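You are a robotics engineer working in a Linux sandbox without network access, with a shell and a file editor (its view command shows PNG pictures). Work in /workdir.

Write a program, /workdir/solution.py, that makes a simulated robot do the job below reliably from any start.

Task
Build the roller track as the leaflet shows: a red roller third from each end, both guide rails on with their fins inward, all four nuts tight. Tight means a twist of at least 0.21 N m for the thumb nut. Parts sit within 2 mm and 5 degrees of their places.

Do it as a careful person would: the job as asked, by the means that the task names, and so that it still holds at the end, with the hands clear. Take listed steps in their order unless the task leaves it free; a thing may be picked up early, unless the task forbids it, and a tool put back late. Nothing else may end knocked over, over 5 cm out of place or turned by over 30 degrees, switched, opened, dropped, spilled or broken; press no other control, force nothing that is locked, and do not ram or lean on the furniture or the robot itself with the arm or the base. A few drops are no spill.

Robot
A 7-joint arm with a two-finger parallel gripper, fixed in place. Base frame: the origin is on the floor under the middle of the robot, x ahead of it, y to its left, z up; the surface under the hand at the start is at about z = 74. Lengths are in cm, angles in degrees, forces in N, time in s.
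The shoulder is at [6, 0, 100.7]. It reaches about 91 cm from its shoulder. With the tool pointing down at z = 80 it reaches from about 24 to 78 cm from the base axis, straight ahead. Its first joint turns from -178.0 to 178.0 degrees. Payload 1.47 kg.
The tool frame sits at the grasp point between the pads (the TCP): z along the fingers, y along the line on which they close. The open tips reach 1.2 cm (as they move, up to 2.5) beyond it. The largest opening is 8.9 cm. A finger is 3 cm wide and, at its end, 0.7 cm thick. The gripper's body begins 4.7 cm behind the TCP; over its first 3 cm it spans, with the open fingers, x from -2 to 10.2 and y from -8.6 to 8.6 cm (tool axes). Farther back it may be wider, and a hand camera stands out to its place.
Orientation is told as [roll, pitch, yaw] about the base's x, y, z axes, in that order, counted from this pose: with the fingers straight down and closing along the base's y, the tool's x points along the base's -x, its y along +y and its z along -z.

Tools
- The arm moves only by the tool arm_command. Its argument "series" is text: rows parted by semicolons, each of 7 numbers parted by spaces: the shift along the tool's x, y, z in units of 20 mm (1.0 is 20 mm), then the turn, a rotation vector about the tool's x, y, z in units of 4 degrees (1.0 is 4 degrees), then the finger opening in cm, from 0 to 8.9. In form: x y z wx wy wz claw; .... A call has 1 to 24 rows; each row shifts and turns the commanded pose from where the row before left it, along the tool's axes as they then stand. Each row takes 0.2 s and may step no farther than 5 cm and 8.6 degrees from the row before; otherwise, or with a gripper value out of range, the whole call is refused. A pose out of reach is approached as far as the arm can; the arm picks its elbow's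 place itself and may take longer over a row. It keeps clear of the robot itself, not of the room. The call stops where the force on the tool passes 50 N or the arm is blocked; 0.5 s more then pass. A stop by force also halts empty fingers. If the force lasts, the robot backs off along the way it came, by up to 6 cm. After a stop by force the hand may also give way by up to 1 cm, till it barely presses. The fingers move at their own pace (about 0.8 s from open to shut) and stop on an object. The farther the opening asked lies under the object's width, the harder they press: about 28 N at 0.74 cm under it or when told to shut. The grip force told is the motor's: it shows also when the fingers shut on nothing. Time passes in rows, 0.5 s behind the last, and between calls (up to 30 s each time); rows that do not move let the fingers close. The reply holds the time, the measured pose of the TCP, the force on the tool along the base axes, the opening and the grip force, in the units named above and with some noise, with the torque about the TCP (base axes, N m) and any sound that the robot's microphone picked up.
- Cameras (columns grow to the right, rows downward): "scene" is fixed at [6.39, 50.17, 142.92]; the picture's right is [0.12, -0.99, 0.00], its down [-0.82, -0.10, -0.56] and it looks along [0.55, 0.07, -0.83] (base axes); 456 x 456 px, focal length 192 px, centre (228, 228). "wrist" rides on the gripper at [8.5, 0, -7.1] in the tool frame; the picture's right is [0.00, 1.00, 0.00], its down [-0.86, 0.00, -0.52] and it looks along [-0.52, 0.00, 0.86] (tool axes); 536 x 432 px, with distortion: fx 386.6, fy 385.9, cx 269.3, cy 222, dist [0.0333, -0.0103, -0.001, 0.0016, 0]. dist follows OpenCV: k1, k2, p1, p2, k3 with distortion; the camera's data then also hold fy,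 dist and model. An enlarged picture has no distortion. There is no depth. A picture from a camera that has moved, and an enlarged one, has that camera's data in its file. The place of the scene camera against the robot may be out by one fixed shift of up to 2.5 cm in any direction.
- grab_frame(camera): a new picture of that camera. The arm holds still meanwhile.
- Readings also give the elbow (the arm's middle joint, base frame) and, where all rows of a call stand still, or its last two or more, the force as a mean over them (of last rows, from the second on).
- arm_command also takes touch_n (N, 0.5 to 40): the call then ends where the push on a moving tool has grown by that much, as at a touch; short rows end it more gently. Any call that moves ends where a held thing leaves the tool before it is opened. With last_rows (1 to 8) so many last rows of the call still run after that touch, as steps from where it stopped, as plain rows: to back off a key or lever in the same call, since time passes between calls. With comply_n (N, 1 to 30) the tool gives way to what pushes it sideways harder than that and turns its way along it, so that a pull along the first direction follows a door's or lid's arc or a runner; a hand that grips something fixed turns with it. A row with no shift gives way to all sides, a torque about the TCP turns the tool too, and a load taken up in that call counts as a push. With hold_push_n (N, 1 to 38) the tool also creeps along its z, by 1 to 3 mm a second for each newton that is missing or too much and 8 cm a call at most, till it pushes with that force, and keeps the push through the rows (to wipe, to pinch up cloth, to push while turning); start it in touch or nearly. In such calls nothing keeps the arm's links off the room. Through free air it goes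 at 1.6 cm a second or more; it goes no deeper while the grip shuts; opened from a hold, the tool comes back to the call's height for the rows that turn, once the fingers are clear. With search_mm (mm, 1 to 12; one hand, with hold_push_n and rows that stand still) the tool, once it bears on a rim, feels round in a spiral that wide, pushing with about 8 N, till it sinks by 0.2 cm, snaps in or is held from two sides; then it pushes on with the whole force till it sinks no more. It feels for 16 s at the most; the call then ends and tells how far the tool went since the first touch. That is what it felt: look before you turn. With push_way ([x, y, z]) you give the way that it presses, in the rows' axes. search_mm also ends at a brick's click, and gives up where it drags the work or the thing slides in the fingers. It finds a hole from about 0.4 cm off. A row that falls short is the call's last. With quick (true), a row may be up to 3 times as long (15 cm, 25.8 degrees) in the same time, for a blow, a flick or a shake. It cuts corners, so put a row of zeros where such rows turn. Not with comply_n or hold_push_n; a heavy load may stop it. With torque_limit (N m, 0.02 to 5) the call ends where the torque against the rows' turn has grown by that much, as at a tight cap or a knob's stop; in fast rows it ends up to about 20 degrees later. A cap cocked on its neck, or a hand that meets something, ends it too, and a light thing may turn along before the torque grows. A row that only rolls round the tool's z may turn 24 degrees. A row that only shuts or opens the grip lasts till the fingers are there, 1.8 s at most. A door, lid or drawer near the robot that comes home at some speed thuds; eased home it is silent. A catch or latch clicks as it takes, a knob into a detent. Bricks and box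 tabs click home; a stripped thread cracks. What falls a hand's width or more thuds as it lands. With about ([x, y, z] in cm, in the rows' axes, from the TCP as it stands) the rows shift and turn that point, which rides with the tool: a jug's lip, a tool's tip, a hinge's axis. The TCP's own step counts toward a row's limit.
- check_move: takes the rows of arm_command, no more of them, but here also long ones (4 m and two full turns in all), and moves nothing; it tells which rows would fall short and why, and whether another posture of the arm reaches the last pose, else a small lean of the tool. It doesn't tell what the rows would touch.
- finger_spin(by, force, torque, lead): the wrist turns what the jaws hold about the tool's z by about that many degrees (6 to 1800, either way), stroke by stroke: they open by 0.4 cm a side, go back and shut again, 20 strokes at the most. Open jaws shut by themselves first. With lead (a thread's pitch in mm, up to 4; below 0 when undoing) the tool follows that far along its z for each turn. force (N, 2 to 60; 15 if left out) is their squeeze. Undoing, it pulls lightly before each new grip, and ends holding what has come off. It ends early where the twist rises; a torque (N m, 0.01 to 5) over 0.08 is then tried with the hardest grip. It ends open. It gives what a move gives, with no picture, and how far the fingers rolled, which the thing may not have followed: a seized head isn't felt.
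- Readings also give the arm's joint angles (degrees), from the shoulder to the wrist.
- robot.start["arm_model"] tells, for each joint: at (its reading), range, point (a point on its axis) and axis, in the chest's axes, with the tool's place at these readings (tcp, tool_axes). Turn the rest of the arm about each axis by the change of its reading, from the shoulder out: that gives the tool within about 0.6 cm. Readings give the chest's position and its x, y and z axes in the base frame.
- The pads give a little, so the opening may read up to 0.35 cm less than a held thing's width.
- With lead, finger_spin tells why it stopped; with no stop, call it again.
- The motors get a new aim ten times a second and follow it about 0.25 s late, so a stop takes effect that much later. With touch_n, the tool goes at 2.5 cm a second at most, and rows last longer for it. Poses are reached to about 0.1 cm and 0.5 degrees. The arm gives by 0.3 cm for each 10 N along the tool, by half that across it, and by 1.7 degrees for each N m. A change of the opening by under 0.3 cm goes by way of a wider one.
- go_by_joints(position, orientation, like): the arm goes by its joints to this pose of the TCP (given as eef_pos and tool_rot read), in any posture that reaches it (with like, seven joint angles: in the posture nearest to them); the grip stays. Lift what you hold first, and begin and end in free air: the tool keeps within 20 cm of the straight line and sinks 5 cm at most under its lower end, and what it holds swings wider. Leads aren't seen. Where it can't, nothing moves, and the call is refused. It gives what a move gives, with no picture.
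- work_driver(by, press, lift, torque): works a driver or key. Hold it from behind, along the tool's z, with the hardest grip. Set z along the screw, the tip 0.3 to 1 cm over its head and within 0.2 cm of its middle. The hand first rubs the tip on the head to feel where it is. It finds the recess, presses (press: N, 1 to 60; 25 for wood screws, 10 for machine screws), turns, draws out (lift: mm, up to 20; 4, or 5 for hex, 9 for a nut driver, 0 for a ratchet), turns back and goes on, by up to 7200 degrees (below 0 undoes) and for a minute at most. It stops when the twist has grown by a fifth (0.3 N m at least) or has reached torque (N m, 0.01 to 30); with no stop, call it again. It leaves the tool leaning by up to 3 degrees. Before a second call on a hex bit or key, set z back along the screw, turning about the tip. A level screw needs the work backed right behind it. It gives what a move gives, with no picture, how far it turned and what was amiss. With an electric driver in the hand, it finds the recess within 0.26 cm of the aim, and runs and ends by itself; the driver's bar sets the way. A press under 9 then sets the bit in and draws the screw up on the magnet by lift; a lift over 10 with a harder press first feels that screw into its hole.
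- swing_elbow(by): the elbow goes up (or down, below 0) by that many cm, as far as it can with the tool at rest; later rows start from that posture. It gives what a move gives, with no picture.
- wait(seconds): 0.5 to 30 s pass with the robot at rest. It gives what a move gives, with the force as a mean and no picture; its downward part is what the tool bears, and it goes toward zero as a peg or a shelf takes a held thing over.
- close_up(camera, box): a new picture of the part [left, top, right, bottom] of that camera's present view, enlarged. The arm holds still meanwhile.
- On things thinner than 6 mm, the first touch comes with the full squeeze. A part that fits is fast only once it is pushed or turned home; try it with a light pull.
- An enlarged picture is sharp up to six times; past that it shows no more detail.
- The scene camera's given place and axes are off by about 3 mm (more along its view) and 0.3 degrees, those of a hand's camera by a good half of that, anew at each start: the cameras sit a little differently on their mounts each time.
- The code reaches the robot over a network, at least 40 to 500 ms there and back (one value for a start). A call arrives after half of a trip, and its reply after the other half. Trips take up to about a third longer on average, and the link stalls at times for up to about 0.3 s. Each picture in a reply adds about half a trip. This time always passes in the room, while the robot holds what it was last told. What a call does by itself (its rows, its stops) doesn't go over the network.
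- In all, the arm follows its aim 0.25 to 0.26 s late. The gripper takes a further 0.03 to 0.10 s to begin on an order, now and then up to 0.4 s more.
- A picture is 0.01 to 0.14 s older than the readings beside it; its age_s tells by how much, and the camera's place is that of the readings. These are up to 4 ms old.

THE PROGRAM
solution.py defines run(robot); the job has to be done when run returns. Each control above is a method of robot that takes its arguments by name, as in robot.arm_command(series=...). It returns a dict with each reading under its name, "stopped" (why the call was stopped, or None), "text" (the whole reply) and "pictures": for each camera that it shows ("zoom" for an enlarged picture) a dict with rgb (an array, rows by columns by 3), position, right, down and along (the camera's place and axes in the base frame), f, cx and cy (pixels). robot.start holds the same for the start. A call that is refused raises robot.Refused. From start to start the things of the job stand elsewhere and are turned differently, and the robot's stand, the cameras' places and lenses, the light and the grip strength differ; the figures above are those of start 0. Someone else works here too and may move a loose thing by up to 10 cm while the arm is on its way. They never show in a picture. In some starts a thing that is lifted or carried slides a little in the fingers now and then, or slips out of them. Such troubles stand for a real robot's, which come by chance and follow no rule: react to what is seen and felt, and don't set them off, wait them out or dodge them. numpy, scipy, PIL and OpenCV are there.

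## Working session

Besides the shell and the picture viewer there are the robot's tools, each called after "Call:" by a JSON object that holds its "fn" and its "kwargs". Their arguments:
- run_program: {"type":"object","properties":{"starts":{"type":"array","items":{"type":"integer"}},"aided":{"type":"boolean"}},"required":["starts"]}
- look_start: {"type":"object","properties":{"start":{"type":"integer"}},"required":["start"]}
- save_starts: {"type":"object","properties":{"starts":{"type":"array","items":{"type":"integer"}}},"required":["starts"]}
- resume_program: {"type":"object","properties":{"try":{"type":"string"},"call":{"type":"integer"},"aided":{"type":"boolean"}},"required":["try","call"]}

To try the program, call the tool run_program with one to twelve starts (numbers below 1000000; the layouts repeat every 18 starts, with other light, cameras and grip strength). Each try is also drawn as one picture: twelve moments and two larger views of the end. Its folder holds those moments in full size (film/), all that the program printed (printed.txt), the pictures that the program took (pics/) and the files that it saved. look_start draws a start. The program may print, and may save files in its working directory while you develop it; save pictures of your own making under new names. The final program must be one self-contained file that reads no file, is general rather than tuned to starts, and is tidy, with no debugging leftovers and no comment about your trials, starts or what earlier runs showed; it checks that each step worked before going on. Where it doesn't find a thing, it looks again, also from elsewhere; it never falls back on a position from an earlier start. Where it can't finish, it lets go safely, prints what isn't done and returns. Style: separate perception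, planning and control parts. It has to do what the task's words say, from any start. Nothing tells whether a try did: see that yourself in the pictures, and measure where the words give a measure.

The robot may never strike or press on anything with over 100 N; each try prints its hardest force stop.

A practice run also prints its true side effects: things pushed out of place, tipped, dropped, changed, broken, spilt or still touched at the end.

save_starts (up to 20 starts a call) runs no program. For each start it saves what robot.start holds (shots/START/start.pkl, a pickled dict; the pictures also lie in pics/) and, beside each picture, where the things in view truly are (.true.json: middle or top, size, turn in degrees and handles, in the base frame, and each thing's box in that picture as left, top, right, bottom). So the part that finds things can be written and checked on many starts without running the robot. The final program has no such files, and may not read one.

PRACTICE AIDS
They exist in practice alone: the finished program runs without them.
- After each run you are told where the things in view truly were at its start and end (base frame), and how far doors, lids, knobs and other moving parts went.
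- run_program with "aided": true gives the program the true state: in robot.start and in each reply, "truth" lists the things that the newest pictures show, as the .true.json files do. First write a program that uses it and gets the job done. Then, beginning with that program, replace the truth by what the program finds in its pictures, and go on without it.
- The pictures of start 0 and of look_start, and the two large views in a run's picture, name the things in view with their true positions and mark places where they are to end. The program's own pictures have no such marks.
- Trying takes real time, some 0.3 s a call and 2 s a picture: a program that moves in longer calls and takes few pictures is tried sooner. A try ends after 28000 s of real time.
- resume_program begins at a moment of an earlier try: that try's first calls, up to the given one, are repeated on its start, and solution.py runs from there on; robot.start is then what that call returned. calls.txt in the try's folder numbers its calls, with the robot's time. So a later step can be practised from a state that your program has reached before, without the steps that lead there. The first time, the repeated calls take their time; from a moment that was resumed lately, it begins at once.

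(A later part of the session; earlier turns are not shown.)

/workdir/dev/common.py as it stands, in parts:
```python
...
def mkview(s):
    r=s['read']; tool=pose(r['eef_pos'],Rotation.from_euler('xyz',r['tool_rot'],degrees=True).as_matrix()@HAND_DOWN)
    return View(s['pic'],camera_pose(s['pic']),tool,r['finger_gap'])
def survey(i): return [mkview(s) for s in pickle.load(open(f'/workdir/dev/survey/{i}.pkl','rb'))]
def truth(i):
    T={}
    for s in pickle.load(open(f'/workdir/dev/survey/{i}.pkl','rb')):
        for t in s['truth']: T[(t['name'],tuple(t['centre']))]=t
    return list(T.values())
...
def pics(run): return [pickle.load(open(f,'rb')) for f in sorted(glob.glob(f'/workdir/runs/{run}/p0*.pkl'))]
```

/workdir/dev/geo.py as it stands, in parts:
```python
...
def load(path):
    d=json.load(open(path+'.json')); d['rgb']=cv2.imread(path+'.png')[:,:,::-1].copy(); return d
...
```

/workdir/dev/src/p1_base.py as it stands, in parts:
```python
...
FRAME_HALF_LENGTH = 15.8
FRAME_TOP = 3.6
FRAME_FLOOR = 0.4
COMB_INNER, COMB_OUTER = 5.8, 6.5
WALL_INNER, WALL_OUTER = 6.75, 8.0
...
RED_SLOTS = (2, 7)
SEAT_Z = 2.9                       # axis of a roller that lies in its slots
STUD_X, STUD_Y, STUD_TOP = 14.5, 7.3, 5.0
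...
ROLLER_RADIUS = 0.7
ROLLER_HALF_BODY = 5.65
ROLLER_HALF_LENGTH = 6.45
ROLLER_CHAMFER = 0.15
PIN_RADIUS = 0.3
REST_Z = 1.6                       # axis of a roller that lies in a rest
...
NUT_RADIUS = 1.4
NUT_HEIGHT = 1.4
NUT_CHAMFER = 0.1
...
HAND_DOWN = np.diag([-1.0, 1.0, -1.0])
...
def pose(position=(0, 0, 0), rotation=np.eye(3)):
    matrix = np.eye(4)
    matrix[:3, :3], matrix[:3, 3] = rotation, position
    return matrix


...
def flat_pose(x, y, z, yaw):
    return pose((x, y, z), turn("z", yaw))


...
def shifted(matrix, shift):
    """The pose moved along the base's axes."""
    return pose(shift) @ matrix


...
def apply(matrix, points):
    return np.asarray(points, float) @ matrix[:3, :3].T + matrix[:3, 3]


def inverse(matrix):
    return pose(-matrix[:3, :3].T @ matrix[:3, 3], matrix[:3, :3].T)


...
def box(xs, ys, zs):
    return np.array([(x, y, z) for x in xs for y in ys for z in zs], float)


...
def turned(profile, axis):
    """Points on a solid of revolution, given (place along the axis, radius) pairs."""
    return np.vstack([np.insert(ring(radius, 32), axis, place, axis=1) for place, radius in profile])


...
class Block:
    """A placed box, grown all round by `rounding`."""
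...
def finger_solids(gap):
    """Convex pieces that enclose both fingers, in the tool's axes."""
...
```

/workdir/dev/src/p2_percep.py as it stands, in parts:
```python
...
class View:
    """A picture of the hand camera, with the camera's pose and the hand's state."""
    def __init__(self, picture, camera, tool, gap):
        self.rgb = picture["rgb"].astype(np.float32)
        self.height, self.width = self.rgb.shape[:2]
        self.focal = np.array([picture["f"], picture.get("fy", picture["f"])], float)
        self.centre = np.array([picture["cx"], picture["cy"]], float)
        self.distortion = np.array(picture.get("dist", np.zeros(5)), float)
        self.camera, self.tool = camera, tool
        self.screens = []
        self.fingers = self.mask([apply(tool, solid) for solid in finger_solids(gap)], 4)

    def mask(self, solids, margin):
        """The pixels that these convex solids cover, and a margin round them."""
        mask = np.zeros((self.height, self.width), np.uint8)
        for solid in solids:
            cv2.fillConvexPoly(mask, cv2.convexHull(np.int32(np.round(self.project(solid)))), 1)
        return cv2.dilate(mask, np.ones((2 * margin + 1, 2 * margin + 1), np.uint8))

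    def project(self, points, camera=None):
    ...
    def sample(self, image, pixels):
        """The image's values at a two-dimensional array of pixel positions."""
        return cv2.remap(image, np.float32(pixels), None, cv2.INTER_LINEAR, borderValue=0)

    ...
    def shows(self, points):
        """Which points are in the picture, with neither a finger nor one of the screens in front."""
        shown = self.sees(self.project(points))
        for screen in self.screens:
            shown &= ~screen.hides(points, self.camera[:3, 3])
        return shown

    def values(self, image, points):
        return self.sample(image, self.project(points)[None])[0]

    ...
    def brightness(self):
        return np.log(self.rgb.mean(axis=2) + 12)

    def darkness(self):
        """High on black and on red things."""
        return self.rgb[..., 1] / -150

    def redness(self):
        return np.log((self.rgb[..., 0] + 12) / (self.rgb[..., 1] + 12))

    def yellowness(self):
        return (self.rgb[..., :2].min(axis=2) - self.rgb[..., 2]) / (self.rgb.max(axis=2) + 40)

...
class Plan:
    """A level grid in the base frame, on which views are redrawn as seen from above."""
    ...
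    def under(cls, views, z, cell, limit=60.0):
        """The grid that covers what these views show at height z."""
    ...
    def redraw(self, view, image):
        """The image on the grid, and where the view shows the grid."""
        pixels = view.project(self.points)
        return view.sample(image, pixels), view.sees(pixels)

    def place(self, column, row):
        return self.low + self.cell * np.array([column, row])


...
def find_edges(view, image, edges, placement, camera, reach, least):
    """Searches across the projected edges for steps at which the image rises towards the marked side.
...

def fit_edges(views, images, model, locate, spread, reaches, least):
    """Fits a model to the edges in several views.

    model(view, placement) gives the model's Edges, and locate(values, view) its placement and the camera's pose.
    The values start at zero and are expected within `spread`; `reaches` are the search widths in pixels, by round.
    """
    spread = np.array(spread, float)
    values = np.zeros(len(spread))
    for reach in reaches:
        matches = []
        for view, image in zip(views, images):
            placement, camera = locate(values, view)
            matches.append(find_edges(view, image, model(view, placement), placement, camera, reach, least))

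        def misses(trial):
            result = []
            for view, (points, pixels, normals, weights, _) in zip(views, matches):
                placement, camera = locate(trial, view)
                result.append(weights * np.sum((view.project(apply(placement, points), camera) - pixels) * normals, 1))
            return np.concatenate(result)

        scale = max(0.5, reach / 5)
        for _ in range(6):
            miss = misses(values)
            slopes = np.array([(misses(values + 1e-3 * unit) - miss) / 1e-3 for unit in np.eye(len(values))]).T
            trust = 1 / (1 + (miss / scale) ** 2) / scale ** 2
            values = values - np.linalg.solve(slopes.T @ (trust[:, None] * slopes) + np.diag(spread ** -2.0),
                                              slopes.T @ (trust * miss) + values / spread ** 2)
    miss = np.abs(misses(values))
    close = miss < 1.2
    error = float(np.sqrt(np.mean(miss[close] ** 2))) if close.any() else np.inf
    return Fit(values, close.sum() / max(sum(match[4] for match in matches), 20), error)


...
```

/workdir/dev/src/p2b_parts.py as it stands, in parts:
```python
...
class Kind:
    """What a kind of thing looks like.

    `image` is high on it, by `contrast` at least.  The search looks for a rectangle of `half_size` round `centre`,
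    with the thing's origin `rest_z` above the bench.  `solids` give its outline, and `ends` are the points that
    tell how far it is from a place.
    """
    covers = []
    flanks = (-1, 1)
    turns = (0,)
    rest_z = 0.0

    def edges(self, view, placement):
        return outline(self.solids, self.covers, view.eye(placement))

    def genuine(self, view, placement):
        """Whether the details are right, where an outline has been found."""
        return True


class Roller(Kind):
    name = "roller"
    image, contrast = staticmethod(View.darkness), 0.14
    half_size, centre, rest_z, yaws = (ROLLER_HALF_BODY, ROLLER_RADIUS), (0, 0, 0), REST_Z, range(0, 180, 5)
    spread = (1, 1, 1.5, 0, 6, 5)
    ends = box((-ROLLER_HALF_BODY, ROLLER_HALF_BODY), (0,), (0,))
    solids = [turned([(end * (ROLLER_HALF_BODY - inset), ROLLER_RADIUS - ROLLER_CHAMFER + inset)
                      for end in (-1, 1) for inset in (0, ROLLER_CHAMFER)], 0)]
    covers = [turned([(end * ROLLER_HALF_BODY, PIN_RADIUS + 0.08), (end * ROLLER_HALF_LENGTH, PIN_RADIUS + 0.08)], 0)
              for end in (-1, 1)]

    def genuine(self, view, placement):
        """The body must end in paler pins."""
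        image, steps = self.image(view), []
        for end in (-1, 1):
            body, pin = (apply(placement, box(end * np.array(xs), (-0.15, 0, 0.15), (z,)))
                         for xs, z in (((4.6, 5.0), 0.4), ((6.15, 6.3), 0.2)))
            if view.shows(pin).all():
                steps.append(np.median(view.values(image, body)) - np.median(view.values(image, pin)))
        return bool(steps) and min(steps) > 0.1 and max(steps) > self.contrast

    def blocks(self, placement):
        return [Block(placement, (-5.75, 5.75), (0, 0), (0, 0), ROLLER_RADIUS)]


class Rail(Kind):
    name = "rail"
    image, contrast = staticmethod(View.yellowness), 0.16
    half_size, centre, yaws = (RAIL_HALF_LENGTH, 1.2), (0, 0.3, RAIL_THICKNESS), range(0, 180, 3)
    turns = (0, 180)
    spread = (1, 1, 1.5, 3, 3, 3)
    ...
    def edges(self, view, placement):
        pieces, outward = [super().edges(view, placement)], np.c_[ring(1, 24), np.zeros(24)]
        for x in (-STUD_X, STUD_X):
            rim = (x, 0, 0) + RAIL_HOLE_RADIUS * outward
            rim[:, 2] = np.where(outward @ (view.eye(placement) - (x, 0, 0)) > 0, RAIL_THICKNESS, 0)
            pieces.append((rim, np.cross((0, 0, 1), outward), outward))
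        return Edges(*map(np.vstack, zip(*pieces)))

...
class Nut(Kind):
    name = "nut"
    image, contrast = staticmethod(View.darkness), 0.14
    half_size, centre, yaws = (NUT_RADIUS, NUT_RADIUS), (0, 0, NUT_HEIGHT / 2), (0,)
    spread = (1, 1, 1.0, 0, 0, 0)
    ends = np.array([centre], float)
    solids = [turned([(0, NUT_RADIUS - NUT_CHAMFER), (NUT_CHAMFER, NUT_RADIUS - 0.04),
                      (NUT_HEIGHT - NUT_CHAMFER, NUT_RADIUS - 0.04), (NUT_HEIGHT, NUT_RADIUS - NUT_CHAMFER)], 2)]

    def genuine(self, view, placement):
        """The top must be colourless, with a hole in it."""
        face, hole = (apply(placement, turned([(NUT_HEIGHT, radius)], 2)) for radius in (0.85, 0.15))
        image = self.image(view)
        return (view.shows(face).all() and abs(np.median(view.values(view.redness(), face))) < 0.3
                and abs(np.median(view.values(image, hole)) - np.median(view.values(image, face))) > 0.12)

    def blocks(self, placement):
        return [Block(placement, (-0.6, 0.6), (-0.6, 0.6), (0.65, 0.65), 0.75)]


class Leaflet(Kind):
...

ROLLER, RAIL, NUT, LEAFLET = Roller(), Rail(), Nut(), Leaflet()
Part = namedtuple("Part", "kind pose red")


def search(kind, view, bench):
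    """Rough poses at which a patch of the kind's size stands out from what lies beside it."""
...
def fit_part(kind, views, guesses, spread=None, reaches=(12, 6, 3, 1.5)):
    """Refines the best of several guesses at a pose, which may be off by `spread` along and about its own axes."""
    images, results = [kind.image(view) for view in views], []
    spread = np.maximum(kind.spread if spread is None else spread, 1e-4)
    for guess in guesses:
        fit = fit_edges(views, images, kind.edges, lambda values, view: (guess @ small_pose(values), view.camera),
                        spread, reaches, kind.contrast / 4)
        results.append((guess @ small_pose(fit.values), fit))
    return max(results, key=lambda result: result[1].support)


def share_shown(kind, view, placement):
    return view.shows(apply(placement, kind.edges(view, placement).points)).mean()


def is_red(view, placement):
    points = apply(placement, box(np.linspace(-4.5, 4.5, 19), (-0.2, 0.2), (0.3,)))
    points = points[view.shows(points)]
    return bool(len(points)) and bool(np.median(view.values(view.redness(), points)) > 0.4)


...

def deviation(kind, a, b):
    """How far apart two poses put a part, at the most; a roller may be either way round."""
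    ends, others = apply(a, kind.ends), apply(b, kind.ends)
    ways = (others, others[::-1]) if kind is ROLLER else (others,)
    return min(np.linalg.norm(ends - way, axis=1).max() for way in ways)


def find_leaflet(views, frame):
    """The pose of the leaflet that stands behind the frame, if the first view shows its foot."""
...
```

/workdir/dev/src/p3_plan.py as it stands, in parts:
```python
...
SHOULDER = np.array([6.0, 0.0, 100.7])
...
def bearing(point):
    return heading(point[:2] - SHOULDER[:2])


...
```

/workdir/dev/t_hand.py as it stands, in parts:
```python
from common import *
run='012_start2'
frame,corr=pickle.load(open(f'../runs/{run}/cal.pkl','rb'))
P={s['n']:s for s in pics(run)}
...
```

View /workdir/dev/v.png

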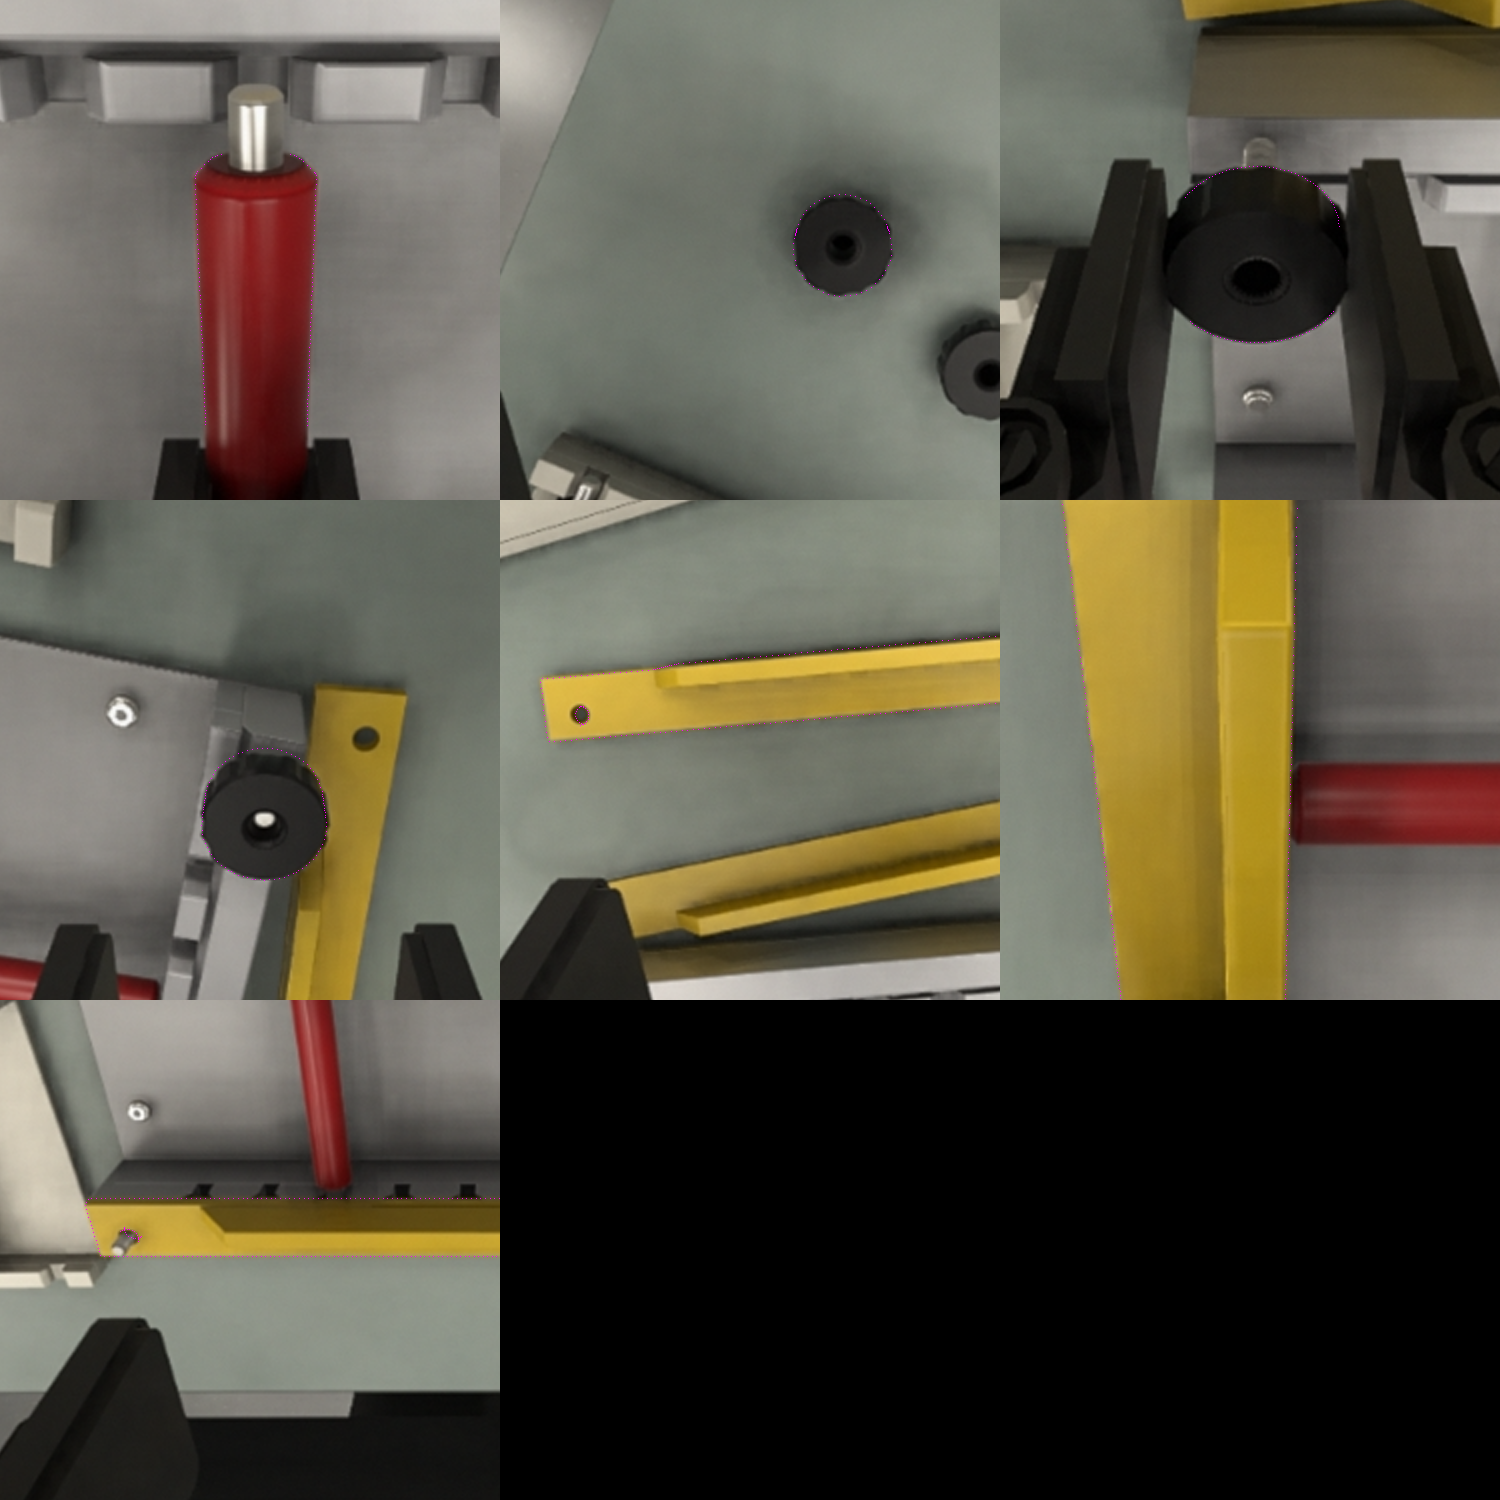

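```bash
cd /workdir/dev; cat > t_dim.py <<'EOF'
from common import *
from scipy.optimize import minimize
run='012_start2'
frame,corr=pickle.load(open(f'../runs/{run}/cal.pkl','rb'))
P={s['n']:s for s in pics(run)}
VV={}
def V(n):
    if n not in VV:
        v=mkview(P[n]); v.camera=v.camera@corr; VV[n]=v
    return VV[n]
def resid(kind,v,p,image=None):
    e=kind.edges(v,p); pts,px,nr,w,n=find_edges(v,kind.image(v) if image is None else image,e,p,v.camera,4,kind.contrast/4)
    d=np.linalg.norm(apply(p,pts)-v.camera[:3,3],axis=1)/386
    return pts,np.sum((px-v.project(apply(p,pts)))*nr,1),d   # + = real edge is inside the model
print('rollers: inward offset of real edges, cm (px)')
for name,g,ns in [('red',flat_pose(39.9,14.6,75.55,1),(18,24,32)),('b1',flat_pose(39.9,17.9,75.55,1),(18,24,32)),('b2',flat_pose(39.8,21.2,75.55,1),(18,24)),('b3',flat_pose(39.8,24.5,75.55,1),(18,24))]:
    p,f=fit_part(ROLLER,[V(n) for n in ns[:2]],[g],(1,1,0,0,0,3))
    p2,f=fit_part(ROLLER,[V(n) for n in ns],[g],(1,1,1,0,0,3))
    print(name,p[:3,3].round(3),p2[:3,3].round(3))
    for n in ns:
        for lab,im in (('dark',None),('red',V(n).redness()),('chroma',(V(n).rgb[...,0]-V(n).rgb[...,1])/100)):
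            if im is not None and name!='red': continue
            pts,r,d=resid(ROLLER,V(n),p,im)
            side=np.abs(pts[:,0])<5.3
            print('  ',n,lab,'side',np.round([np.median((r*d)[side&(s*pts[:,1]>0)]) for s in(-1,1)],3),np.median(r[side]).round(2),'ends',[(r*d)[s*pts[:,0]>5.55].round(2).tolist() for s in(-1,1)])
print('nuts')
for ns,g,hand in [((80,86),flat_pose(55.3,24.4,73.96,0),0),((80,86),flat_pose(53.9,19.1,73.96,0),0),((98,),pose((0,0,2.8),HAND_DOWN),1),((105,),pose((0,0,2.8),HAND_DOWN),1)]:
    if hand: g=V(ns[0]).tool@g
    p,f=fit_part(NUT,[V(n) for n in ns],[g],(1,1,0,0,0,0))
    for n in ns:
        pts,r,d=resid(NUT,V(n),p)
        print(n,p[:3,3].round(2),[(z,round(float(np.mean((r*d)[m])),3),round(float(np.std((r*d)[m])),3),int(m.sum())) for z in (0,.1,1.3,1.4) for m in [np.abs(pts[:,2]-z)<.04] if m.any()])
print(frame[2,3])
EOF
python3 t_dim.py 2>&1 | grep -v Warn
```

```text
rollers: inward offset of real edges, cm (px)
red [39.848 14.659 75.55 ] [39.799 14.642 75.287]
   18 dark side [0.018 0.036] 0.47 ends [[-0.23, -0.17, -0.15], [0.04, -0.13, -0.15, 0.01, 0.01, -0.01, -0.01]]
   18 red side [0.051 0.058] 0.85 ends [[-0.04, -0.04, 0.01], [0.1, 0.1, 0.09, 0.06, 0.07, 0.09, 0.08]]
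   18 chroma side [0.038 0.051] 0.64 ends [[0.0, -0.0, -0.01], [0.11, 0.12, 0.12, 0.07, 0.08, 0.1, 0.1]]
   24 dark side [0.041 0.021] 0.69 ends [[], [0.04, 0.02, 0.0, -0.02, -0.0, -0.01, -0.02, -0.01]]
   24 red side [0.063 0.036] 0.93 ends [[], [0.08, 0.07, 0.06, 0.02, 0.05, 0.06, 0.06, 0.07]]
   24 chroma side [0.048 0.02 ] 0.6 ends [[], [0.1, 0.09, 0.09, 0.05, 0.08, 0.09, 0.09, 0.09]]
   32 dark side [0.025 0.024] 0.98 ends [[], [-0.02, -0.02, -0.03, -0.05, -0.08, -0.09, -0.02, -0.01, 0.01, 0.0, -0.0, -0.01, -0.02, -0.03, -0.02]]
   32 red side [0.029 0.025] 1.06 ends [[], [-0.02, -0.02, -0.02, -0.02, -0.04, -0.04, 0.0, 0.03, 0.03, 0.02, 0.02, 0.01, 0.0, -0.01, -0.01]]
   32 chroma side [0.014 0.007] 0.38 ends [[], [-0.05, -0.06, -0.03, -0.03, -0.04, -0.05, -0.05, 0.06, 0.02, 0.01, 0.01, 0.0, -0.01, -0.02, -0.03]]
b1 [39.843 17.969 75.55 ] [39.851 17.971 75.568]
   18 dark side [0.005 0.015] 0.16 ends [[-0.24, -0.19, -0.05, -0.26], [0.02, -0.1, 0.03, 0.01, -0.1, -0.03]]
   24 dark side [0.009 0.004] 0.12 ends [[], [-0.0, -0.0, -0.0, -0.01, 0.01, -0.01, -0.1, -0.09, -0.06]]
   32 dark side [ 0.045 -0.013] -0.15 ends [[], [-0.02, -0.02, -0.02, -0.02, -0.03, -0.03, -0.03, -0.03, -0.07, -0.0, 0.04, 0.05, 0.06, 0.07, 0.06, 0.05]]
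b2 [39.796 21.277 75.55 ] [39.8   21.271 75.566]
   18 dark side [0.002 0.022] 0.16 ends [[-0.17, -0.16, -0.27], [0.03, 0.02, 0.02, -0.12, -0.1, -0.07]]
   24 dark side [0.031 0.005] 0.35 ends [[], [-0.01, -0.01, -0.01, -0.01, -0.19, -0.08, -0.06, -0.06]]
b3 [39.774 24.587 75.55 ] [39.781 24.571 75.584]
   18 dark side [-0.003  0.022] 0.1 ends [[-0.17, -0.3], [0.05, 0.06, 0.06, -0.19, -0.05, -0.04]]
   24 dark side [0.023 0.004] 0.28 ends [[], [0.04, -0.1, -0.05, -0.02, -0.01, -0.0]]
nuts
80 [55.3  24.47 73.96] [(0.1, 0.054, 0.049, 24), (1.3, 0.001, 0.027, 33)]
86 [55.3  24.47 73.96] [(0.1, 0.04, 0.081, 36), (1.3, 0.005, 0.023, 34), (1.4, 0.007, 0.007, 13)]
80 [53.83 19.1  73.96] [(0.1, 0.042, 0.097, 25), (1.3, -0.018, 0.028, 32)]
86 [53.83 19.1  73.96] [(0, 0.0, 0.134, 14), (0.1, 0.058, 0.105, 22), (1.3, -0.014, 0.022, 22), (1.4, 0.006, 0.009, 25)]
98 [55.14 24.39 80.93] [(0, 0.004, 0.011, 24), (0.1, -0.01, 0.017, 19), (1.4, -0.014, 0.091, 12)]
105 [52.09  9.59 79.43] [(0, 0.048, 0.01, 6), (0.1, 0.032, 0.066, 11), (1.4, 0.002, 0.004, 36)]
73.95316682390884
```

```bash
cd /workdir/dev; python3 - <<'EOF'
s=open('src/p1_base.py').read()
s=s.replace("SEAT_Z = 2.9 ","SEAT_Z = 2.8 ")
open('src/p1_base.py','w').write(s)

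s=open('src/p2_percep.py').read()
s=s.replace("def fit_edges(views, images, model, locate, spread, reaches, least):","def fit_edges(views, images, model, locate, spread, reaches, least, slack=1.2):")
s=s.replace("""    The values start at zero and are expected within `spread`; `reaches` are the search widths in pixels, by round.
""","""    The values start at zero and are expected within `spread`; `reaches` are the search widths in pixels, by round.
    An edge must rise by `least`, and counts as found within `slack` pixels.
""")
s=s.replace("scale = max(0.5, reach / 5)","scale = max(slack / 2.4, reach / 5)")
s=s.replace("close = miss < 1.2","close = miss < slack")
s=s.replace("""    for reach in reaches:
        matches = []
""","""    for reach in np.maximum(reaches, slack + 0.3):
        matches = []
""")
open('src/p2_percep.py','w').write(s)

s=open('src/p2b_parts.py').read()
s=s.replace("""    rest_z = 0.0

    def edges""","""    rest_z = 0.0
    slack = 1.5

    def edges""")
a=s.index("class Roller(Kind):"); b=s.index("    def blocks(self, placement):\n        return [Block(placement, (-5.75")
s=s[:a]+'''class Roller(Kind):
    image, contrast = staticmethod(View.darkness), 0.14
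    half_size, centre, rest_z, yaws = (ROLLER_HALF_BODY, ROLLER_RADIUS), (0, 0, 0), REST_Z, range(0, 180, 5)
    spread = (1, 1, 1.0, 0, 6, 5)
    ends = box((-ROLLER_HALF_BODY, ROLLER_HALF_BODY), (0,), (0,))
    covers = [turned([(end * ROLLER_HALF_BODY, PIN_RADIUS + 0.08), (end * ROLLER_HALF_LENGTH, PIN_RADIUS + 0.08)], 0)
              for end in (-1, 1)]

    def __init__(self, name, red):
        self.name, self.red = name, red
        radius = ROLLER_RADIUS - (0.022 if red else 0.006)       # a glossy rim mirrors what lies round it
        self.solids = [turned([(end * (ROLLER_HALF_BODY - inset), radius - ROLLER_CHAMFER + inset)
                               for end in (-1, 1) for inset in (0, ROLLER_CHAMFER)], 0)]

    def coloured(self, view, placement):
        points = apply(placement, box(np.linspace(-4.5, 4.5, 19), (-0.2, 0.2), (0.3,)))
        points = points[view.shows(points)]
        return len(points) > 0 and (np.median(view.values(view.redness(), points)) > 0.4) == self.red

    def genuine(self, view, placement):
        """The body must end in paler pins."""
        image, steps = self.image(view), []
        for end in (-1, 1):
            body, pin = (apply(placement, box(end * np.array(xs), (-0.15, 0, 0.15), (z,)))
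                         for xs, z in (((4.6, 5.0), 0.4), ((6.0, 6.15, 6.3), 0.25)))
            if view.shows(pin).all():
                steps.append(np.median(view.values(image, body)) - np.percentile(view.values(image, pin), 30))
        return bool(steps) and min(steps) > 0.06 and max(steps) > self.contrast

'''+s[b:]
s=s.replace('''    def genuine(self, view, placement):
        """Whether the details are right, where an outline has been found."""
        return True
''','''    def coloured(self, view, placement):
        """Whether the colour is right, where `image` alone does not tell."""
        return True

    def genuine(self, view, placement):
        """Whether the details are right, where an outline has been found."""
        return True
''')
s=s.replace('''    solids = [turned([(0, NUT_RADIUS - NUT_CHAMFER), (NUT_CHAMFER, NUT_RADIUS - 0.04),
                      (NUT_HEIGHT - NUT_CHAMFER, NUT_RADIUS - 0.04), (NUT_HEIGHT, NUT_RADIUS - NUT_CHAMFER)], 2)]

    def genuine(self, view, placement):
        """The top must be colourless, with a hole in it."""
        face, hole = (apply(placement, turned([(NUT_HEIGHT, radius)], 2)) for radius in (0.85, 0.15))
        image = self.image(view)
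        return (view.shows(face).all() and abs(np.median(view.values(view.redness(), face))) < 0.3
                and abs(np.median(view.values(image, hole)) - np.median(view.values(image, face))) > 0.12)
''','''    slack = 2.2
    solids = [turned([(0, NUT_RADIUS - 0.13), (NUT_CHAMFER, NUT_RADIUS - 0.07),
                      (NUT_HEIGHT - NUT_CHAMFER, NUT_RADIUS - 0.03), (NUT_HEIGHT, NUT_RADIUS - NUT_CHAMFER)], 2)]
    face, hole = turned([(NUT_HEIGHT, 0.85)], 2), turned([(NUT_HEIGHT, 0.15)], 2)

    def coloured(self, view, placement):
        return abs(np.median(view.values(view.redness(), apply(placement, self.face)))) < 0.3

    def genuine(self, view, placement):
        """The top must have a hole in it."""
        face, hole = (view.values(view.brightness(), apply(placement, points)) for points in (self.face, self.hole))
        return view.shows(apply(placement, self.face)).all() and np.median(face) - np.median(hole) > 0.1
''')
s=s.replace("spread = (1, 1, 1.0, 0, 0, 0)","spread = (1, 1, 1.0, 6, 6, 0)")
s=s.replace('''ROLLER, RAIL, NUT, LEAFLET = Roller(), Rail(), Nut(), Leaflet()
Part = namedtuple("Part", "kind pose red")
''','''RED_ROLLER, BLACK_ROLLER = Roller("red roller", red=True), Roller("black roller", red=False)
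RAIL, NUT, LEAFLET = Rail(), Nut(), Leaflet()
ROLLERS = (RED_ROLLER, BLACK_ROLLER)

Part = namedtuple("Part", "kind pose shown")
Part.__doc__ = "A part where it was last seen, with the share of its outline that was in view."
Place = namedtuple("Place", "kind pose name")
Place.__doc__ = "Where a part is to go."
''')
s=s.replace("spread, reaches, kind.contrast / 4)","spread, reaches, kind.contrast / 4, kind.slack)")
a=s.index("def is_red(view"); b=s.index("def deviation(")
s=s[:a]+s[b:]
s=s.replace("if kind is ROLLER else","if kind in ROLLERS else")
s+='''

def free_bench(view, part, bench):
    """A function that tells how far points are from the nearest thing, other than this part, on the bare bench."""
    plan = Plan.under([view], bench, 0.15, limit=30)
    image, shown = plan.redraw(view, np.log(cv2.GaussianBlur(view.rgb, (0, 0), 1.0) + 12))
    own = plan.redraw(view, view.mask([apply(part.pose, solid) for solid in part.kind.solids], 3))[0]
    near, round_it = (cv2.dilate(own, cv2.getStructuringElement(cv2.MORPH_ELLIPSE, (size, size))) > 0 for size in (7, 17))
    slope = np.hypot(cv2.Sobel(image, -1, 1, 0), cv2.Sobel(image, -1, 0, 1)).max(axis=2) / (8 * plan.cell)
    bare = (shown & (slope < 0.16)) | near
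    count, labels = cv2.connectedComponents(np.uint8(bare), connectivity=4)
    mine = np.isin(labels, np.unique(labels[own > 0])) & bare
    room = cv2.distanceTransform(np.uint8(mine), cv2.DIST_L2, 5) * plan.cell

    def distance(points):
        return cv2.remap(room, np.float32((points[None, :, :2] - plan.low) / plan.cell), None, cv2.INTER_LINEAR)[0]

    return distance


# ---- What is known of the bench ----------------------------------------------

class Scene:
    """The frame, the leaflet, the loose parts where they were last seen, and the places that are filled."""

    def __init__(self, frame):
        self.frame, self.bench = frame, frame[2, 3]
        self.leaflet = None
        self.parts, self.filled = [], []

    def walls(self, top=FRAME_TOP):
        return [Block(self.frame, (-FRAME_HALF_LENGTH, FRAME_HALF_LENGTH), (side * COMB_INNER, side * WALL_OUTER), (0, top))
                for side in (-1, 1)]

    def board(self):
        return [] if self.leaflet is None else LEAFLET.blocks(self.leaflet)

    def screens(self):
        return self.walls(FRAME_TOP - 0.2) + self.board()

    def obstacles(self, but=None):
        blocks = self.walls() + self.board()
        blocks += [Block(self.frame, (x, x), (y, y), (0, STUD_TOP - 0.3), 0.3)
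                   for x in (-STUD_X, STUD_X) for y in (-STUD_Y, STUD_Y)]
        blocks.append(Block(self.frame, (-FRAME_HALF_LENGTH, FRAME_HALF_LENGTH), (-COMB_INNER, COMB_INNER), (0, FRAME_FLOOR)))
        for thing in self.parts + self.filled:
            if thing is not but:
                blocks += thing.kind.blocks(thing.pose)
        return blocks

    def over_frame(self, point):
        x, y, _ = np.abs(apply(inverse(self.frame), point))
        return x < FRAME_HALF_LENGTH and y < WALL_OUTER

    def loose(self, kind):
        return [part for part in self.parts if part.kind is kind]

    def forget(self, part):
        self.parts = [other for other in self.parts if other is not part]

    def replace(self, part, placement):
        self.forget(part)
        self.parts.append(part._replace(pose=placement))
        return self.parts[-1]

    def update(self, view, kinds):
        """Takes in what the view shows of these kinds, and drops what it ought to show but does not."""
        for kind in kinds:
            for old in self.loose(kind):
                if share_shown(kind, view, old.pose) > 0.9:
                    self.forget(old)
            for new in self._sightings(kind, view):
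                twins = [old for old in self.loose(kind) if self._coincide(old, new)]
                if all(old.shown <= new.shown + 0.1 for old in twins) \\
                        and not any(self._coincide(place, new) for place in self.filled if place.kind is kind):
                    for old in twins:
                        self.forget(old)
                    self.parts.append(new)

    @staticmethod
    def _coincide(a, b):
        middle = apply(b.pose, b.kind.centre)
        return abs(a.pose[:3, 0] @ b.pose[:3, 0]) > 0.97 * (a.kind is not NUT) \\
            and min(block.distance(middle) for block in a.kind.blocks(a.pose)) < 0.4

    def _sightings(self, kind, view):
        """The parts of a kind that the view shows, lying on the bench, in a rest or on the frame."""
        eye = view.camera[:3, 3]
        for rough in search(kind, view, self.bench):
            higher = shifted(rough, (eye - rough[:3, 3]) * (FRAME_TOP - kind.rest_z / 2) / (eye[2] - rough[2, 3]))
            levels = [rough, higher] if self.over_frame(higher[:3, 3]) else [rough]
            guesses = [level @ flat_pose(0, 0, 0, yaw) @ pose(-np.array(kind.centre)) for level in levels for yaw in kind.turns]
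            guesses = [guess for guess in guesses if share_shown(kind, view, guess) > 0.3 and kind.coloured(view, guess)]
            if not guesses:
                continue
            placement, fit = fit_part(kind, [view], guesses, np.array(kind.spread) * (1, 1, 0, 0, 0, 1))
            if kind is not NUT and not (fit.support > 0.85 and kind.genuine(view, placement)):
                other, better = fit_part(kind, [view], guesses)
                if better.support > fit.support - 0.02 and abs(other[2, 3] - self.bench - 3) < 4:
                    placement, fit = other, better
            shown = share_shown(kind, view, placement)
            if fit.support > 0.65 and shown > 0.4 and kind.genuine(view, placement):
                yield Part(kind, placement, shown)
'''
open('src/p2b_parts.py','w').write(s)
EOF
cat > t_scene.py <<'EOF'
from common import *
F=pickle.load(open('frames.pkl','rb'))
nm={'red roller':'brake roller','black roller':'roller','rail':'guide rail','nut':'thumb nut'}
def getframe(i):
    f=F[i].copy()
    if f[:2,1]@(f[:2,3]-SHOULDER[:2])<0: f=f@flat_pose(0,0,0,180)
    f[2,3]=74; return f
out={}
for i in eval(sys.argv[1]):
    f=getframe(i); V=survey(i); az=bearing(f[:3,3]); V.sort(key=lambda v:abs(bearing(v.tool[:3,3])-az)); t0=time.time()
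    S=Scene(f); S.leaflet=find_leaflet(V[:3],f)
    for v in V[:3]:
        v.screens=S.screens(); S.update(v,(RED_ROLLER,BLACK_ROLLER,RAIL,NUT))
    msg=[]
    for kind in (RED_ROLLER,BLACK_ROLLER,RAIL,NUT):
        T=[t['centre'] for t in truth(i) if t['name']==nm[kind.name]]; P=S.loose(kind)
        D=np.array([[np.hypot(*(apply(p.pose,kind.centre)[:2]-t[:2])) for t in T] for p in P]).reshape(len(P),len(T))
        msg.append(f"{kind.name[:4]} {len(P)}/{len(T)} {D.min(1)[D.min(1)<2].max():.1f}")
        msg+=[f"FALSE{p.pose[:3,3].round(0)}{p.shown:.1f}" for p,d in zip(P,D.min(1)) if d>=2]+[f"MISS{t}" for t,d in zip(T,D.min(0)) if d>=2]
    print(i,*msg,round(time.time()-t0,1),flush=True)
    pickle.dump((f,S.leaflet,[(p.kind.name,p.pose,p.shown) for p in S.parts]),open(f'survey/scene{i}.pkl','wb'))
EOF
(timeout 570 python3 t_scene.py 'range(9)' > o1.txt 2>&1 &  timeout 570 python3 t_scene.py 'range(9,18)' >o2.txt 2>&1; wait; cat o1.txt o2.txt)
```

```text
0 red  2/2 0.3 blac 9/8 0.4 FALSE[32. 17. 76.]0.8 rail 2/2 0.4 nut 8/4 0.2 FALSE[36. 34. 78.]1.0 FALSE[10. 53. 74.]1.0 FALSE[57.  9. 74.]1.0 FALSE[48. 14. 74.]1.0 11.8
1 red  2/2 0.2 blac 9/8 0.2 FALSE[32. 17. 76.]0.8 rail 3/2 0.1 FALSE[53. 49. 76.]0.6 nut 4/4 0.2 11.6
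2 red  2/2 0.1 blac 9/8 0.2 FALSE[54.  2. 77.]0.9 rail 3/2 1.9 nut 7/4 0.3 FALSE[ 38. -41.  74.]1.0 FALSE[44. 22. 74.]1.0 FALSE[35. 24. 74.]1.0 11.4
3 red  2/2 0.3 blac 10/8 0.3 FALSE[55. 28. 76.]0.5 FALSE[55. -3. 75.]1.0 rail 2/2 0.2 nut 5/4 0.3 FALSE[57. -6. 74.]1.0 11.3
4 red  2/2 0.3 blac 10/8 0.4 FALSE[59. 48. 75.]1.0 FALSE[46. 23. 78.]1.0 rail 2/2 0.3 nut 5/4 0.3 FALSE[37. 33. 78.]1.0 11.2
5 red  2/2 0.5 blac 10/8 0.5 FALSE[36. 60. 76.]1.0 FALSE[28. 45. 79.]0.4 rail 2/2 0.1 nut 5/4 0.4 FALSE[15. 47. 78.]1.0 FALSE[45. 10. 74.]1.0 FALSE[84.  7. 74.]1.0 MISS[52.6, 34.7, 74.7] MISS[62.4, 32.1, 74.7] 9.8
6 red  2/2 0.4 blac 10/8 0.5 FALSE[84. 19. 76.]0.8 FALSE[ 45. -13.  78.]0.8 rail 2/2 0.5 nut 4/4 0.5 10.7
7 red  2/2 0.3 blac 9/8 0.3 FALSE[67. 41. 74.]1.0 rail 2/2 0.2 nut 4/4 0.3 11.3
8 red  2/2 0.3 blac 13/8 0.4 FALSE[32. 17. 76.]0.7 FALSE[62. 44. 76.]1.0 FALSE[55. 50. 76.]1.0 FALSE[41. 28. 78.]1.0 FALSE[64. 16. 76.]1.0 rail 2/2 0.3 nut 5/4 0.3 FALSE[13. 52. 74.]1.0 13.2
9 red  2/2 0.3 blac 11/8 0.3 FALSE[56. 41. 76.]1.0 FALSE[43. 40. 76.]0.5 FALSE[11. 40. 75.]1.0 rail 2/2 0.5 nut 6/4 0.5 FALSE[33. 30. 78.]1.0 FALSE[37. 27. 78.]1.0 FALSE[40. 23. 78.]1.0 MISS[24.4, 51.5, 74.7] 12.0
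10 red  2/2 0.2 blac 9/8 0.3 FALSE[32. 17. 76.]0.8 rail 2/2 0.3 nut 4/4 0.4 11.4
11 red  2/2 0.6 blac 11/8 0.5 FALSE[33. 41. 76.]0.8 FALSE[49. 25. 78.]0.5 FALSE[73. 17. 75.]1.0 rail 2/2 0.5 nut 6/4 0.8 FALSE[21. 55. 74.]1.0 FALSE[75. 12. 74.]1.0 11.6
12 red  2/2 0.1 blac 11/8 0.2 FALSE[56. 47. 76.]1.0 FALSE[46. 23. 78.]1.0 FALSE[45. 69. 75.]1.0 rail 2/2 0.0 nut 5/4 0.1 FALSE[38. 32. 78.]1.0 11.2
13 red  2/2 0.2 blac 10/8 0.2 FALSE[54. 43. 76.]1.0 FALSE[55. 24. 76.]0.6 rail 2/2 0.1 nut 5/4 0.2 FALSE[15. 49. 74.]1.0 10.4
14 red  2/2 0.2 blac 11/8 0.3 FALSE[59. 38. 76.]0.9 FALSE[38. 38. 78.]0.9 FALSE[50. 47. 76.]0.5 rail 2/2 0.1 nut 4/4 0.2 11.0
15 red  2/2 0.2 blac 9/8 0.2 FALSE[61. 10. 76.]0.7 rail 2/2 0.1 nut 6/4 0.2 FALSE[ 45. -38.  74.]1.0 FALSE[49. 25. 74.]1.0 10.6
16 red  2/2 0.2 blac 11/8 0.2 FALSE[32. 17. 76.]0.8 FALSE[52. 53. 76.]1.0 FALSE[43. 65. 77.]1.0 rail 2/2 0.1 nut 4/4 0.2 10.2
17 red  2/2 0.3 blac 8/8 0.3 rail 3/2 1.8 nut 9/4 0.3 FALSE[29. 46. 74.]1.0 FALSE[14. 51. 74.]1.0 FALSE[20. 48. 74.]1.0 FALSE[27. 49. 74.]1.0 FALSE[60. 17. 74.]1.0 13.1
```

```bash
cd /workdir/dev; cat > t_feat.py <<'EOF'
from common import *
F=pickle.load(open('frames.pkl','rb'))
nm={'red roller':'brake roller','black roller':'roller','rail':'guide rail','nut':'thumb nut'}
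kind={'b':BLACK_ROLLER,'n':NUT}[sys.argv[1]]
kind.genuine0=kind.genuine
if kind is NUT: kind.genuine=lambda v,p: v.shows(apply(p,NUT.face)).all(); NUT.slack=1.5
R=[]
for i in range(18):
    f,l,_=pickle.load(open(f'survey/scene{i}.pkl','rb')); V=survey(i); az=bearing(f[:3,3]); V.sort(key=lambda v:abs(bearing(v.tool[:3,3])-az))
    S=Scene(f); S.leaflet=l; T=np.array([t['centre'] for t in truth(i) if t['name']==nm[kind.name]])
    for v in V[:3]:
        v.screens=S.screens(); g=v.rgb[...,1]; med=np.percentile(g[v.fingers==0],70)
        for p in S._sightings(kind,v):
            ok=np.hypot(*(T[:,:2]-p.pose[:2,3]).T).min()<1.2
            pts=apply(p.pose,NUT.face if kind is NUT else box(np.linspace(-5,5,21),(-.35,0,.35),(0,))); pts=pts[v.shows(pts)]
            ins=v.values(g,pts)
            _,fit=fit_part(kind,[v],[p.pose],np.zeros(6),(1.5,))
            e=kind.edges(v,p.pose); P=apply(p.pose,e.points); m=v.shows(P)
            w=e.inward-e.tangents*np.sum(e.inward*e.tangents,1,keepdims=True); w[:,2]=0; w/=np.linalg.norm(w,axis=1,keepdims=True)+1e-9
            px=v.project(P[m]); n=v.project(apply(p.pose,e.points+.01*w)[m])-px; n/=np.linalg.norm(n,axis=1,keepdims=True)+1e-9
            a=v.sample(g,(px+2.5*n)[None])[0]; b=v.sample(g,(px-2.5*n)[None])[0]; ratio=np.log((b+8)/(a+8))
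            R.append((ok,i,np.median(ins)/med,np.percentile(ins,85)/med,fit.support,fit.error,np.median(ratio),np.percentile(ratio,20),p.shown))
R=np.array(R); np.save(f'feat_{sys.argv[1]}.npy',R)
for ok in(1,0): print(kind.name,ok,(R[:,0]==ok).sum(),'\ninside50 inside85 support err ratio50 ratio20 shown\n',np.percentile(R[R[:,0]==ok][:,2:],[0,2,10,50,90,98,100],axis=0).round(2))
EOF
(timeout 570 python3 t_feat.py b > o1.txt 2>&1 &  timeout 570 python3 t_feat.py n >o2.txt 2>&1; wait; cat o1.txt o2.txt)
```

```text
black roller 1 198 
inside50 inside85 support err ratio50 ratio20 shown
 [[0.3  0.35 0.82 0.07 0.54 0.   0.47]
 [0.32 0.37 0.93 0.09 0.71 0.64 0.58]
 [0.34 0.39 0.96 0.12 0.76 0.69 0.92]
 [0.37 0.42 0.97 0.19 0.9  0.81 1.  ]
 [0.4  0.45 1.   0.27 1.01 0.93 1.  ]
 [0.42 0.45 1.   0.31 1.05 0.98 1.  ]
 [0.43 0.48 1.   0.36 1.08 1.01 1.  ]]
black roller 0 43 
inside50 inside85 support err ratio50 ratio20 shown
 [[ 0.27  0.27  0.59  0.1   0.05 -0.03  0.44]
 [ 0.27  0.46  0.62  0.14  0.07 -0.03  0.47]
 [ 0.39  0.52  0.69  0.21  0.1  -0.01  0.51]
 [ 0.64  0.85  0.79  0.48  0.43  0.08  0.94]
 [ 0.78  0.95  0.95  0.61  0.77  0.37  1.  ]
 [ 0.86  1.08  0.99  0.67  0.91  0.73  1.  ]
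 [ 0.91  1.32  1.    0.74  1.33  0.79  1.  ]]
nut 1 110 
inside50 inside85 support err ratio50 ratio20 shown
 [[0.21 0.21 0.84 0.22 0.54 0.51 0.94]
 [0.22 0.23 0.88 0.25 0.63 0.55 1.  ]
 [0.25 0.25 0.97 0.29 0.78 0.66 1.  ]
 [0.29 0.3  1.   0.47 0.95 0.87 1.  ]
 [0.41 0.41 1.   0.64 1.09 1.   1.  ]
 [0.46 0.47 1.   0.69 1.15 1.06 1.  ]
 [0.53 0.54 1.   0.77 1.17 1.08 1.  ]]
nut 0 18 
inside50 inside85 support err ratio50 ratio20 shown
 [[ 0.32  0.34  0.62  0.43  0.07 -0.37  0.68]
 [ 0.34  0.37  0.63  0.45  0.07 -0.3   0.79]
 [ 0.4   0.42  0.65  0.52  0.09 -0.15  1.  ]
 [ 0.44  0.8   0.68  0.58  0.22 -0.02  1.  ]
 [ 0.6   1.08  0.77  0.74  0.45  0.05  1.  ]
 [ 0.67  1.09  0.82  0.77  0.56  0.07  1.  ]
 [ 0.71  1.09  0.84  0.77  0.61  0.08  1.  ]]
```

```bash
cd /workdir/dev; python3 - <<'EOF'
s=open('src/p2_percep.py').read()
s=s.replace('''    def redness(self):''','''    def colour(self, points):
        """Whether what is shown at these points is "red", "black" or neither."""
        points = points[self.shows(points)]
        if not len(points):
            return None
        red, green, _ = self.values(self.rgb, points).T
        if np.median((red + 12) / (green + 12)) > 1.5:
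            return "red"
        return "black" if np.percentile(green, 75) < 0.6 * self.light else None

    def redness(self):''')
a=s.index("    def redness(self):"); b=s.index("    def yellowness")
s=s[:a]+s[b:]
s=s.replace('''finger_solids(gap)], 4)
''','''finger_solids(gap)], 4)
        self.light = np.percentile(self.rgb[self.fingers == 0, 1], 70)
''')
s=s.replace("return self.rgb[..., 1] / -150","return self.rgb[..., 1] / -self.light")
open('src/p2_percep.py','w').write(s)

s=open('src/p2b_parts.py').read()
s=s.replace('''    def coloured(self, view, placement):
        """Whether the colour is right, where `image` alone does not tell."""
        return True
''','''    def coloured(self, view, placement):
        return self.colour is None or view.colour(apply(placement, self.body)) == self.colour
''')
s=s.replace("    slack = 1.5\n","    slack = 1.5\n    colour = body = None\n")
a=s.index("    def coloured(self, view, placement):\n        points = apply"); b=s.index('    def genuine(self, view, placement):\n        """The body must end')
s=s[:a]+s[b:]
s=s.replace('''    def __init__(self, name, red):
        self.name, self.red = name, red
        radius = ROLLER_RADIUS - (0.022 if red else 0.006)       # a glossy rim mirrors what lies round it
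''','''    body = box(np.linspace(-5, 5, 21), (-0.3, 0, 0.3), (0,))

    def __init__(self, colour):
        self.name, self.colour = f"{colour} roller", colour
        radius = ROLLER_RADIUS - (0.022 if colour == "red" else 0.006)     # a glossy rim mirrors what lies round it
''').replace("for end in (-1, 1)]\n\n    body","for end in (-1, 1)]\n    body")
s=s.replace('Roller("red roller", red=True), Roller("black roller", red=False)','Roller("red"), Roller("black")')
a=s.index("    face, hole = turned("); b=s.index("    def blocks(self, placement):\n        return [Block(placement, (-0.6")
s=s[:a]+'''    colour, body = "black", turned([(NUT_HEIGHT, 0.85)], 2)

    def genuine(self, view, placement):
        """The top must have a hole in it."""
        face, middle = apply(placement, self.body), apply(placement, turned([(NUT_HEIGHT, r) for r in (0.1, 0.25, 0.4)], 2))
        steps = view.values(view.brightness(), middle) - np.median(view.values(view.brightness(), face))
        return view.shows(face).all() and np.percentile(np.abs(steps), 90) > 0.12

'''+s[b:]
s=s.replace("    slack = 2.2\n","")
s=s.replace("    slack = 1.5\n","")
s=s.replace("""    spread = np.maximum(kind.spread if spread is None else spread, 1e-4)
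""","""    spread = np.maximum(kind.spread if spread is None else spread, 1e-4)
    slack = 1.0 + 0.04 * views[-1].focal[0] / np.linalg.norm(views[-1].eye(guesses[0])[1:])
""").replace("kind.contrast / 4, kind.slack)","kind.contrast / 4, slack)")
s=s.replace("if share_shown(kind, view, guess) > 0.3 and kind.coloured(view, guess)]","if share_shown(kind, view, guess) > 0.3]")
s=s.replace("""            if kind is not NUT and not (fit.support""","""            if not kind.coloured(view, placement):
                continue
            if kind is not NUT and not (fit.support""")
s=s.replace("if fit.support > 0.65 and shown > 0.4 and kind.genuine(view, placement):","if fit.support > 0.72 and shown > 0.4 and kind.coloured(view, placement) and kind.genuine(view, placement):")
open('src/p2b_parts.py','w').write(s)
EOF
(timeout 570 python3 t_scene.py 'range(9)' > o1.txt 2>&1 &  timeout 570 python3 t_scene.py 'range(9,18)' >o2.txt 2>&1; wait; cat o1.txt o2.txt)
```

```text
0 red  2/2 0.3 blac 8/8 0.4 rail 2/2 0.4 nut 4/4 0.2 12.9
1 red  2/2 0.2 blac 9/8 0.2 FALSE[32. 17. 76.]0.8 rail 3/2 0.1 FALSE[53. 49. 76.]0.6 nut 4/4 0.1 12.1
2 red  2/2 0.1 blac 8/8 0.2 rail 2/2 0.1 nut 4/4 0.2 11.8
3 red  2/2 0.3 blac 8/8 0.3 rail 2/2 0.2 nut 4/4 0.3 12.1
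4 red  2/2 0.3 blac 8/8 0.4 rail 2/2 0.3 nut 4/4 0.3 12.8
5 red  2/2 0.5 blac 8/8 0.5 rail 2/2 0.1 nut 3/4 0.4 MISS[62.4, 32.1, 74.7] 11.8
6 red  2/2 0.4 blac 8/8 0.5 rail 2/2 0.5 nut 4/4 0.5 12.4
7 red  2/2 0.3 blac 8/8 0.3 rail 2/2 0.2 nut 4/4 0.3 12.5
8 red  2/2 0.3 blac 9/8 0.4 FALSE[32. 17. 76.]0.7 rail 2/2 0.3 nut 4/4 0.3 12.9
9 red  2/2 0.3 blac 8/8 0.3 rail 2/2 0.5 nut 4/4 0.4 12.2
10 red  2/2 0.2 blac 9/8 0.3 FALSE[32. 17. 76.]0.8 rail 2/2 0.3 nut 4/4 0.4 12.9
11 red  2/2 0.6 blac 9/8 0.5 FALSE[49. 25. 78.]0.5 rail 2/2 0.5 nut 4/4 0.7 12.6
12 red  2/2 0.1 blac 8/8 0.2 rail 3/2 1.9 nut 4/4 0.1 12.4
13 red  2/2 0.2 blac 8/8 0.2 rail 2/2 0.1 nut 4/4 0.2 12.3
14 red  2/2 0.2 blac 9/8 0.3 FALSE[50. 47. 76.]0.6 rail 2/2 0.1 nut 4/4 0.3 12.9
15 red  2/2 0.2 blac 9/8 0.2 FALSE[61.  9. 76.]0.7 rail 2/2 0.3 nut 4/4 0.2 12.7
16 red  2/2 0.2 blac 9/8 0.2 FALSE[32. 17. 76.]0.8 rail 2/2 0.1 nut 4/4 0.2 12.2
17 red  2/2 0.3 blac 8/8 0.3 rail 2/2 0.3 nut 4/4 0.3 12.7
```

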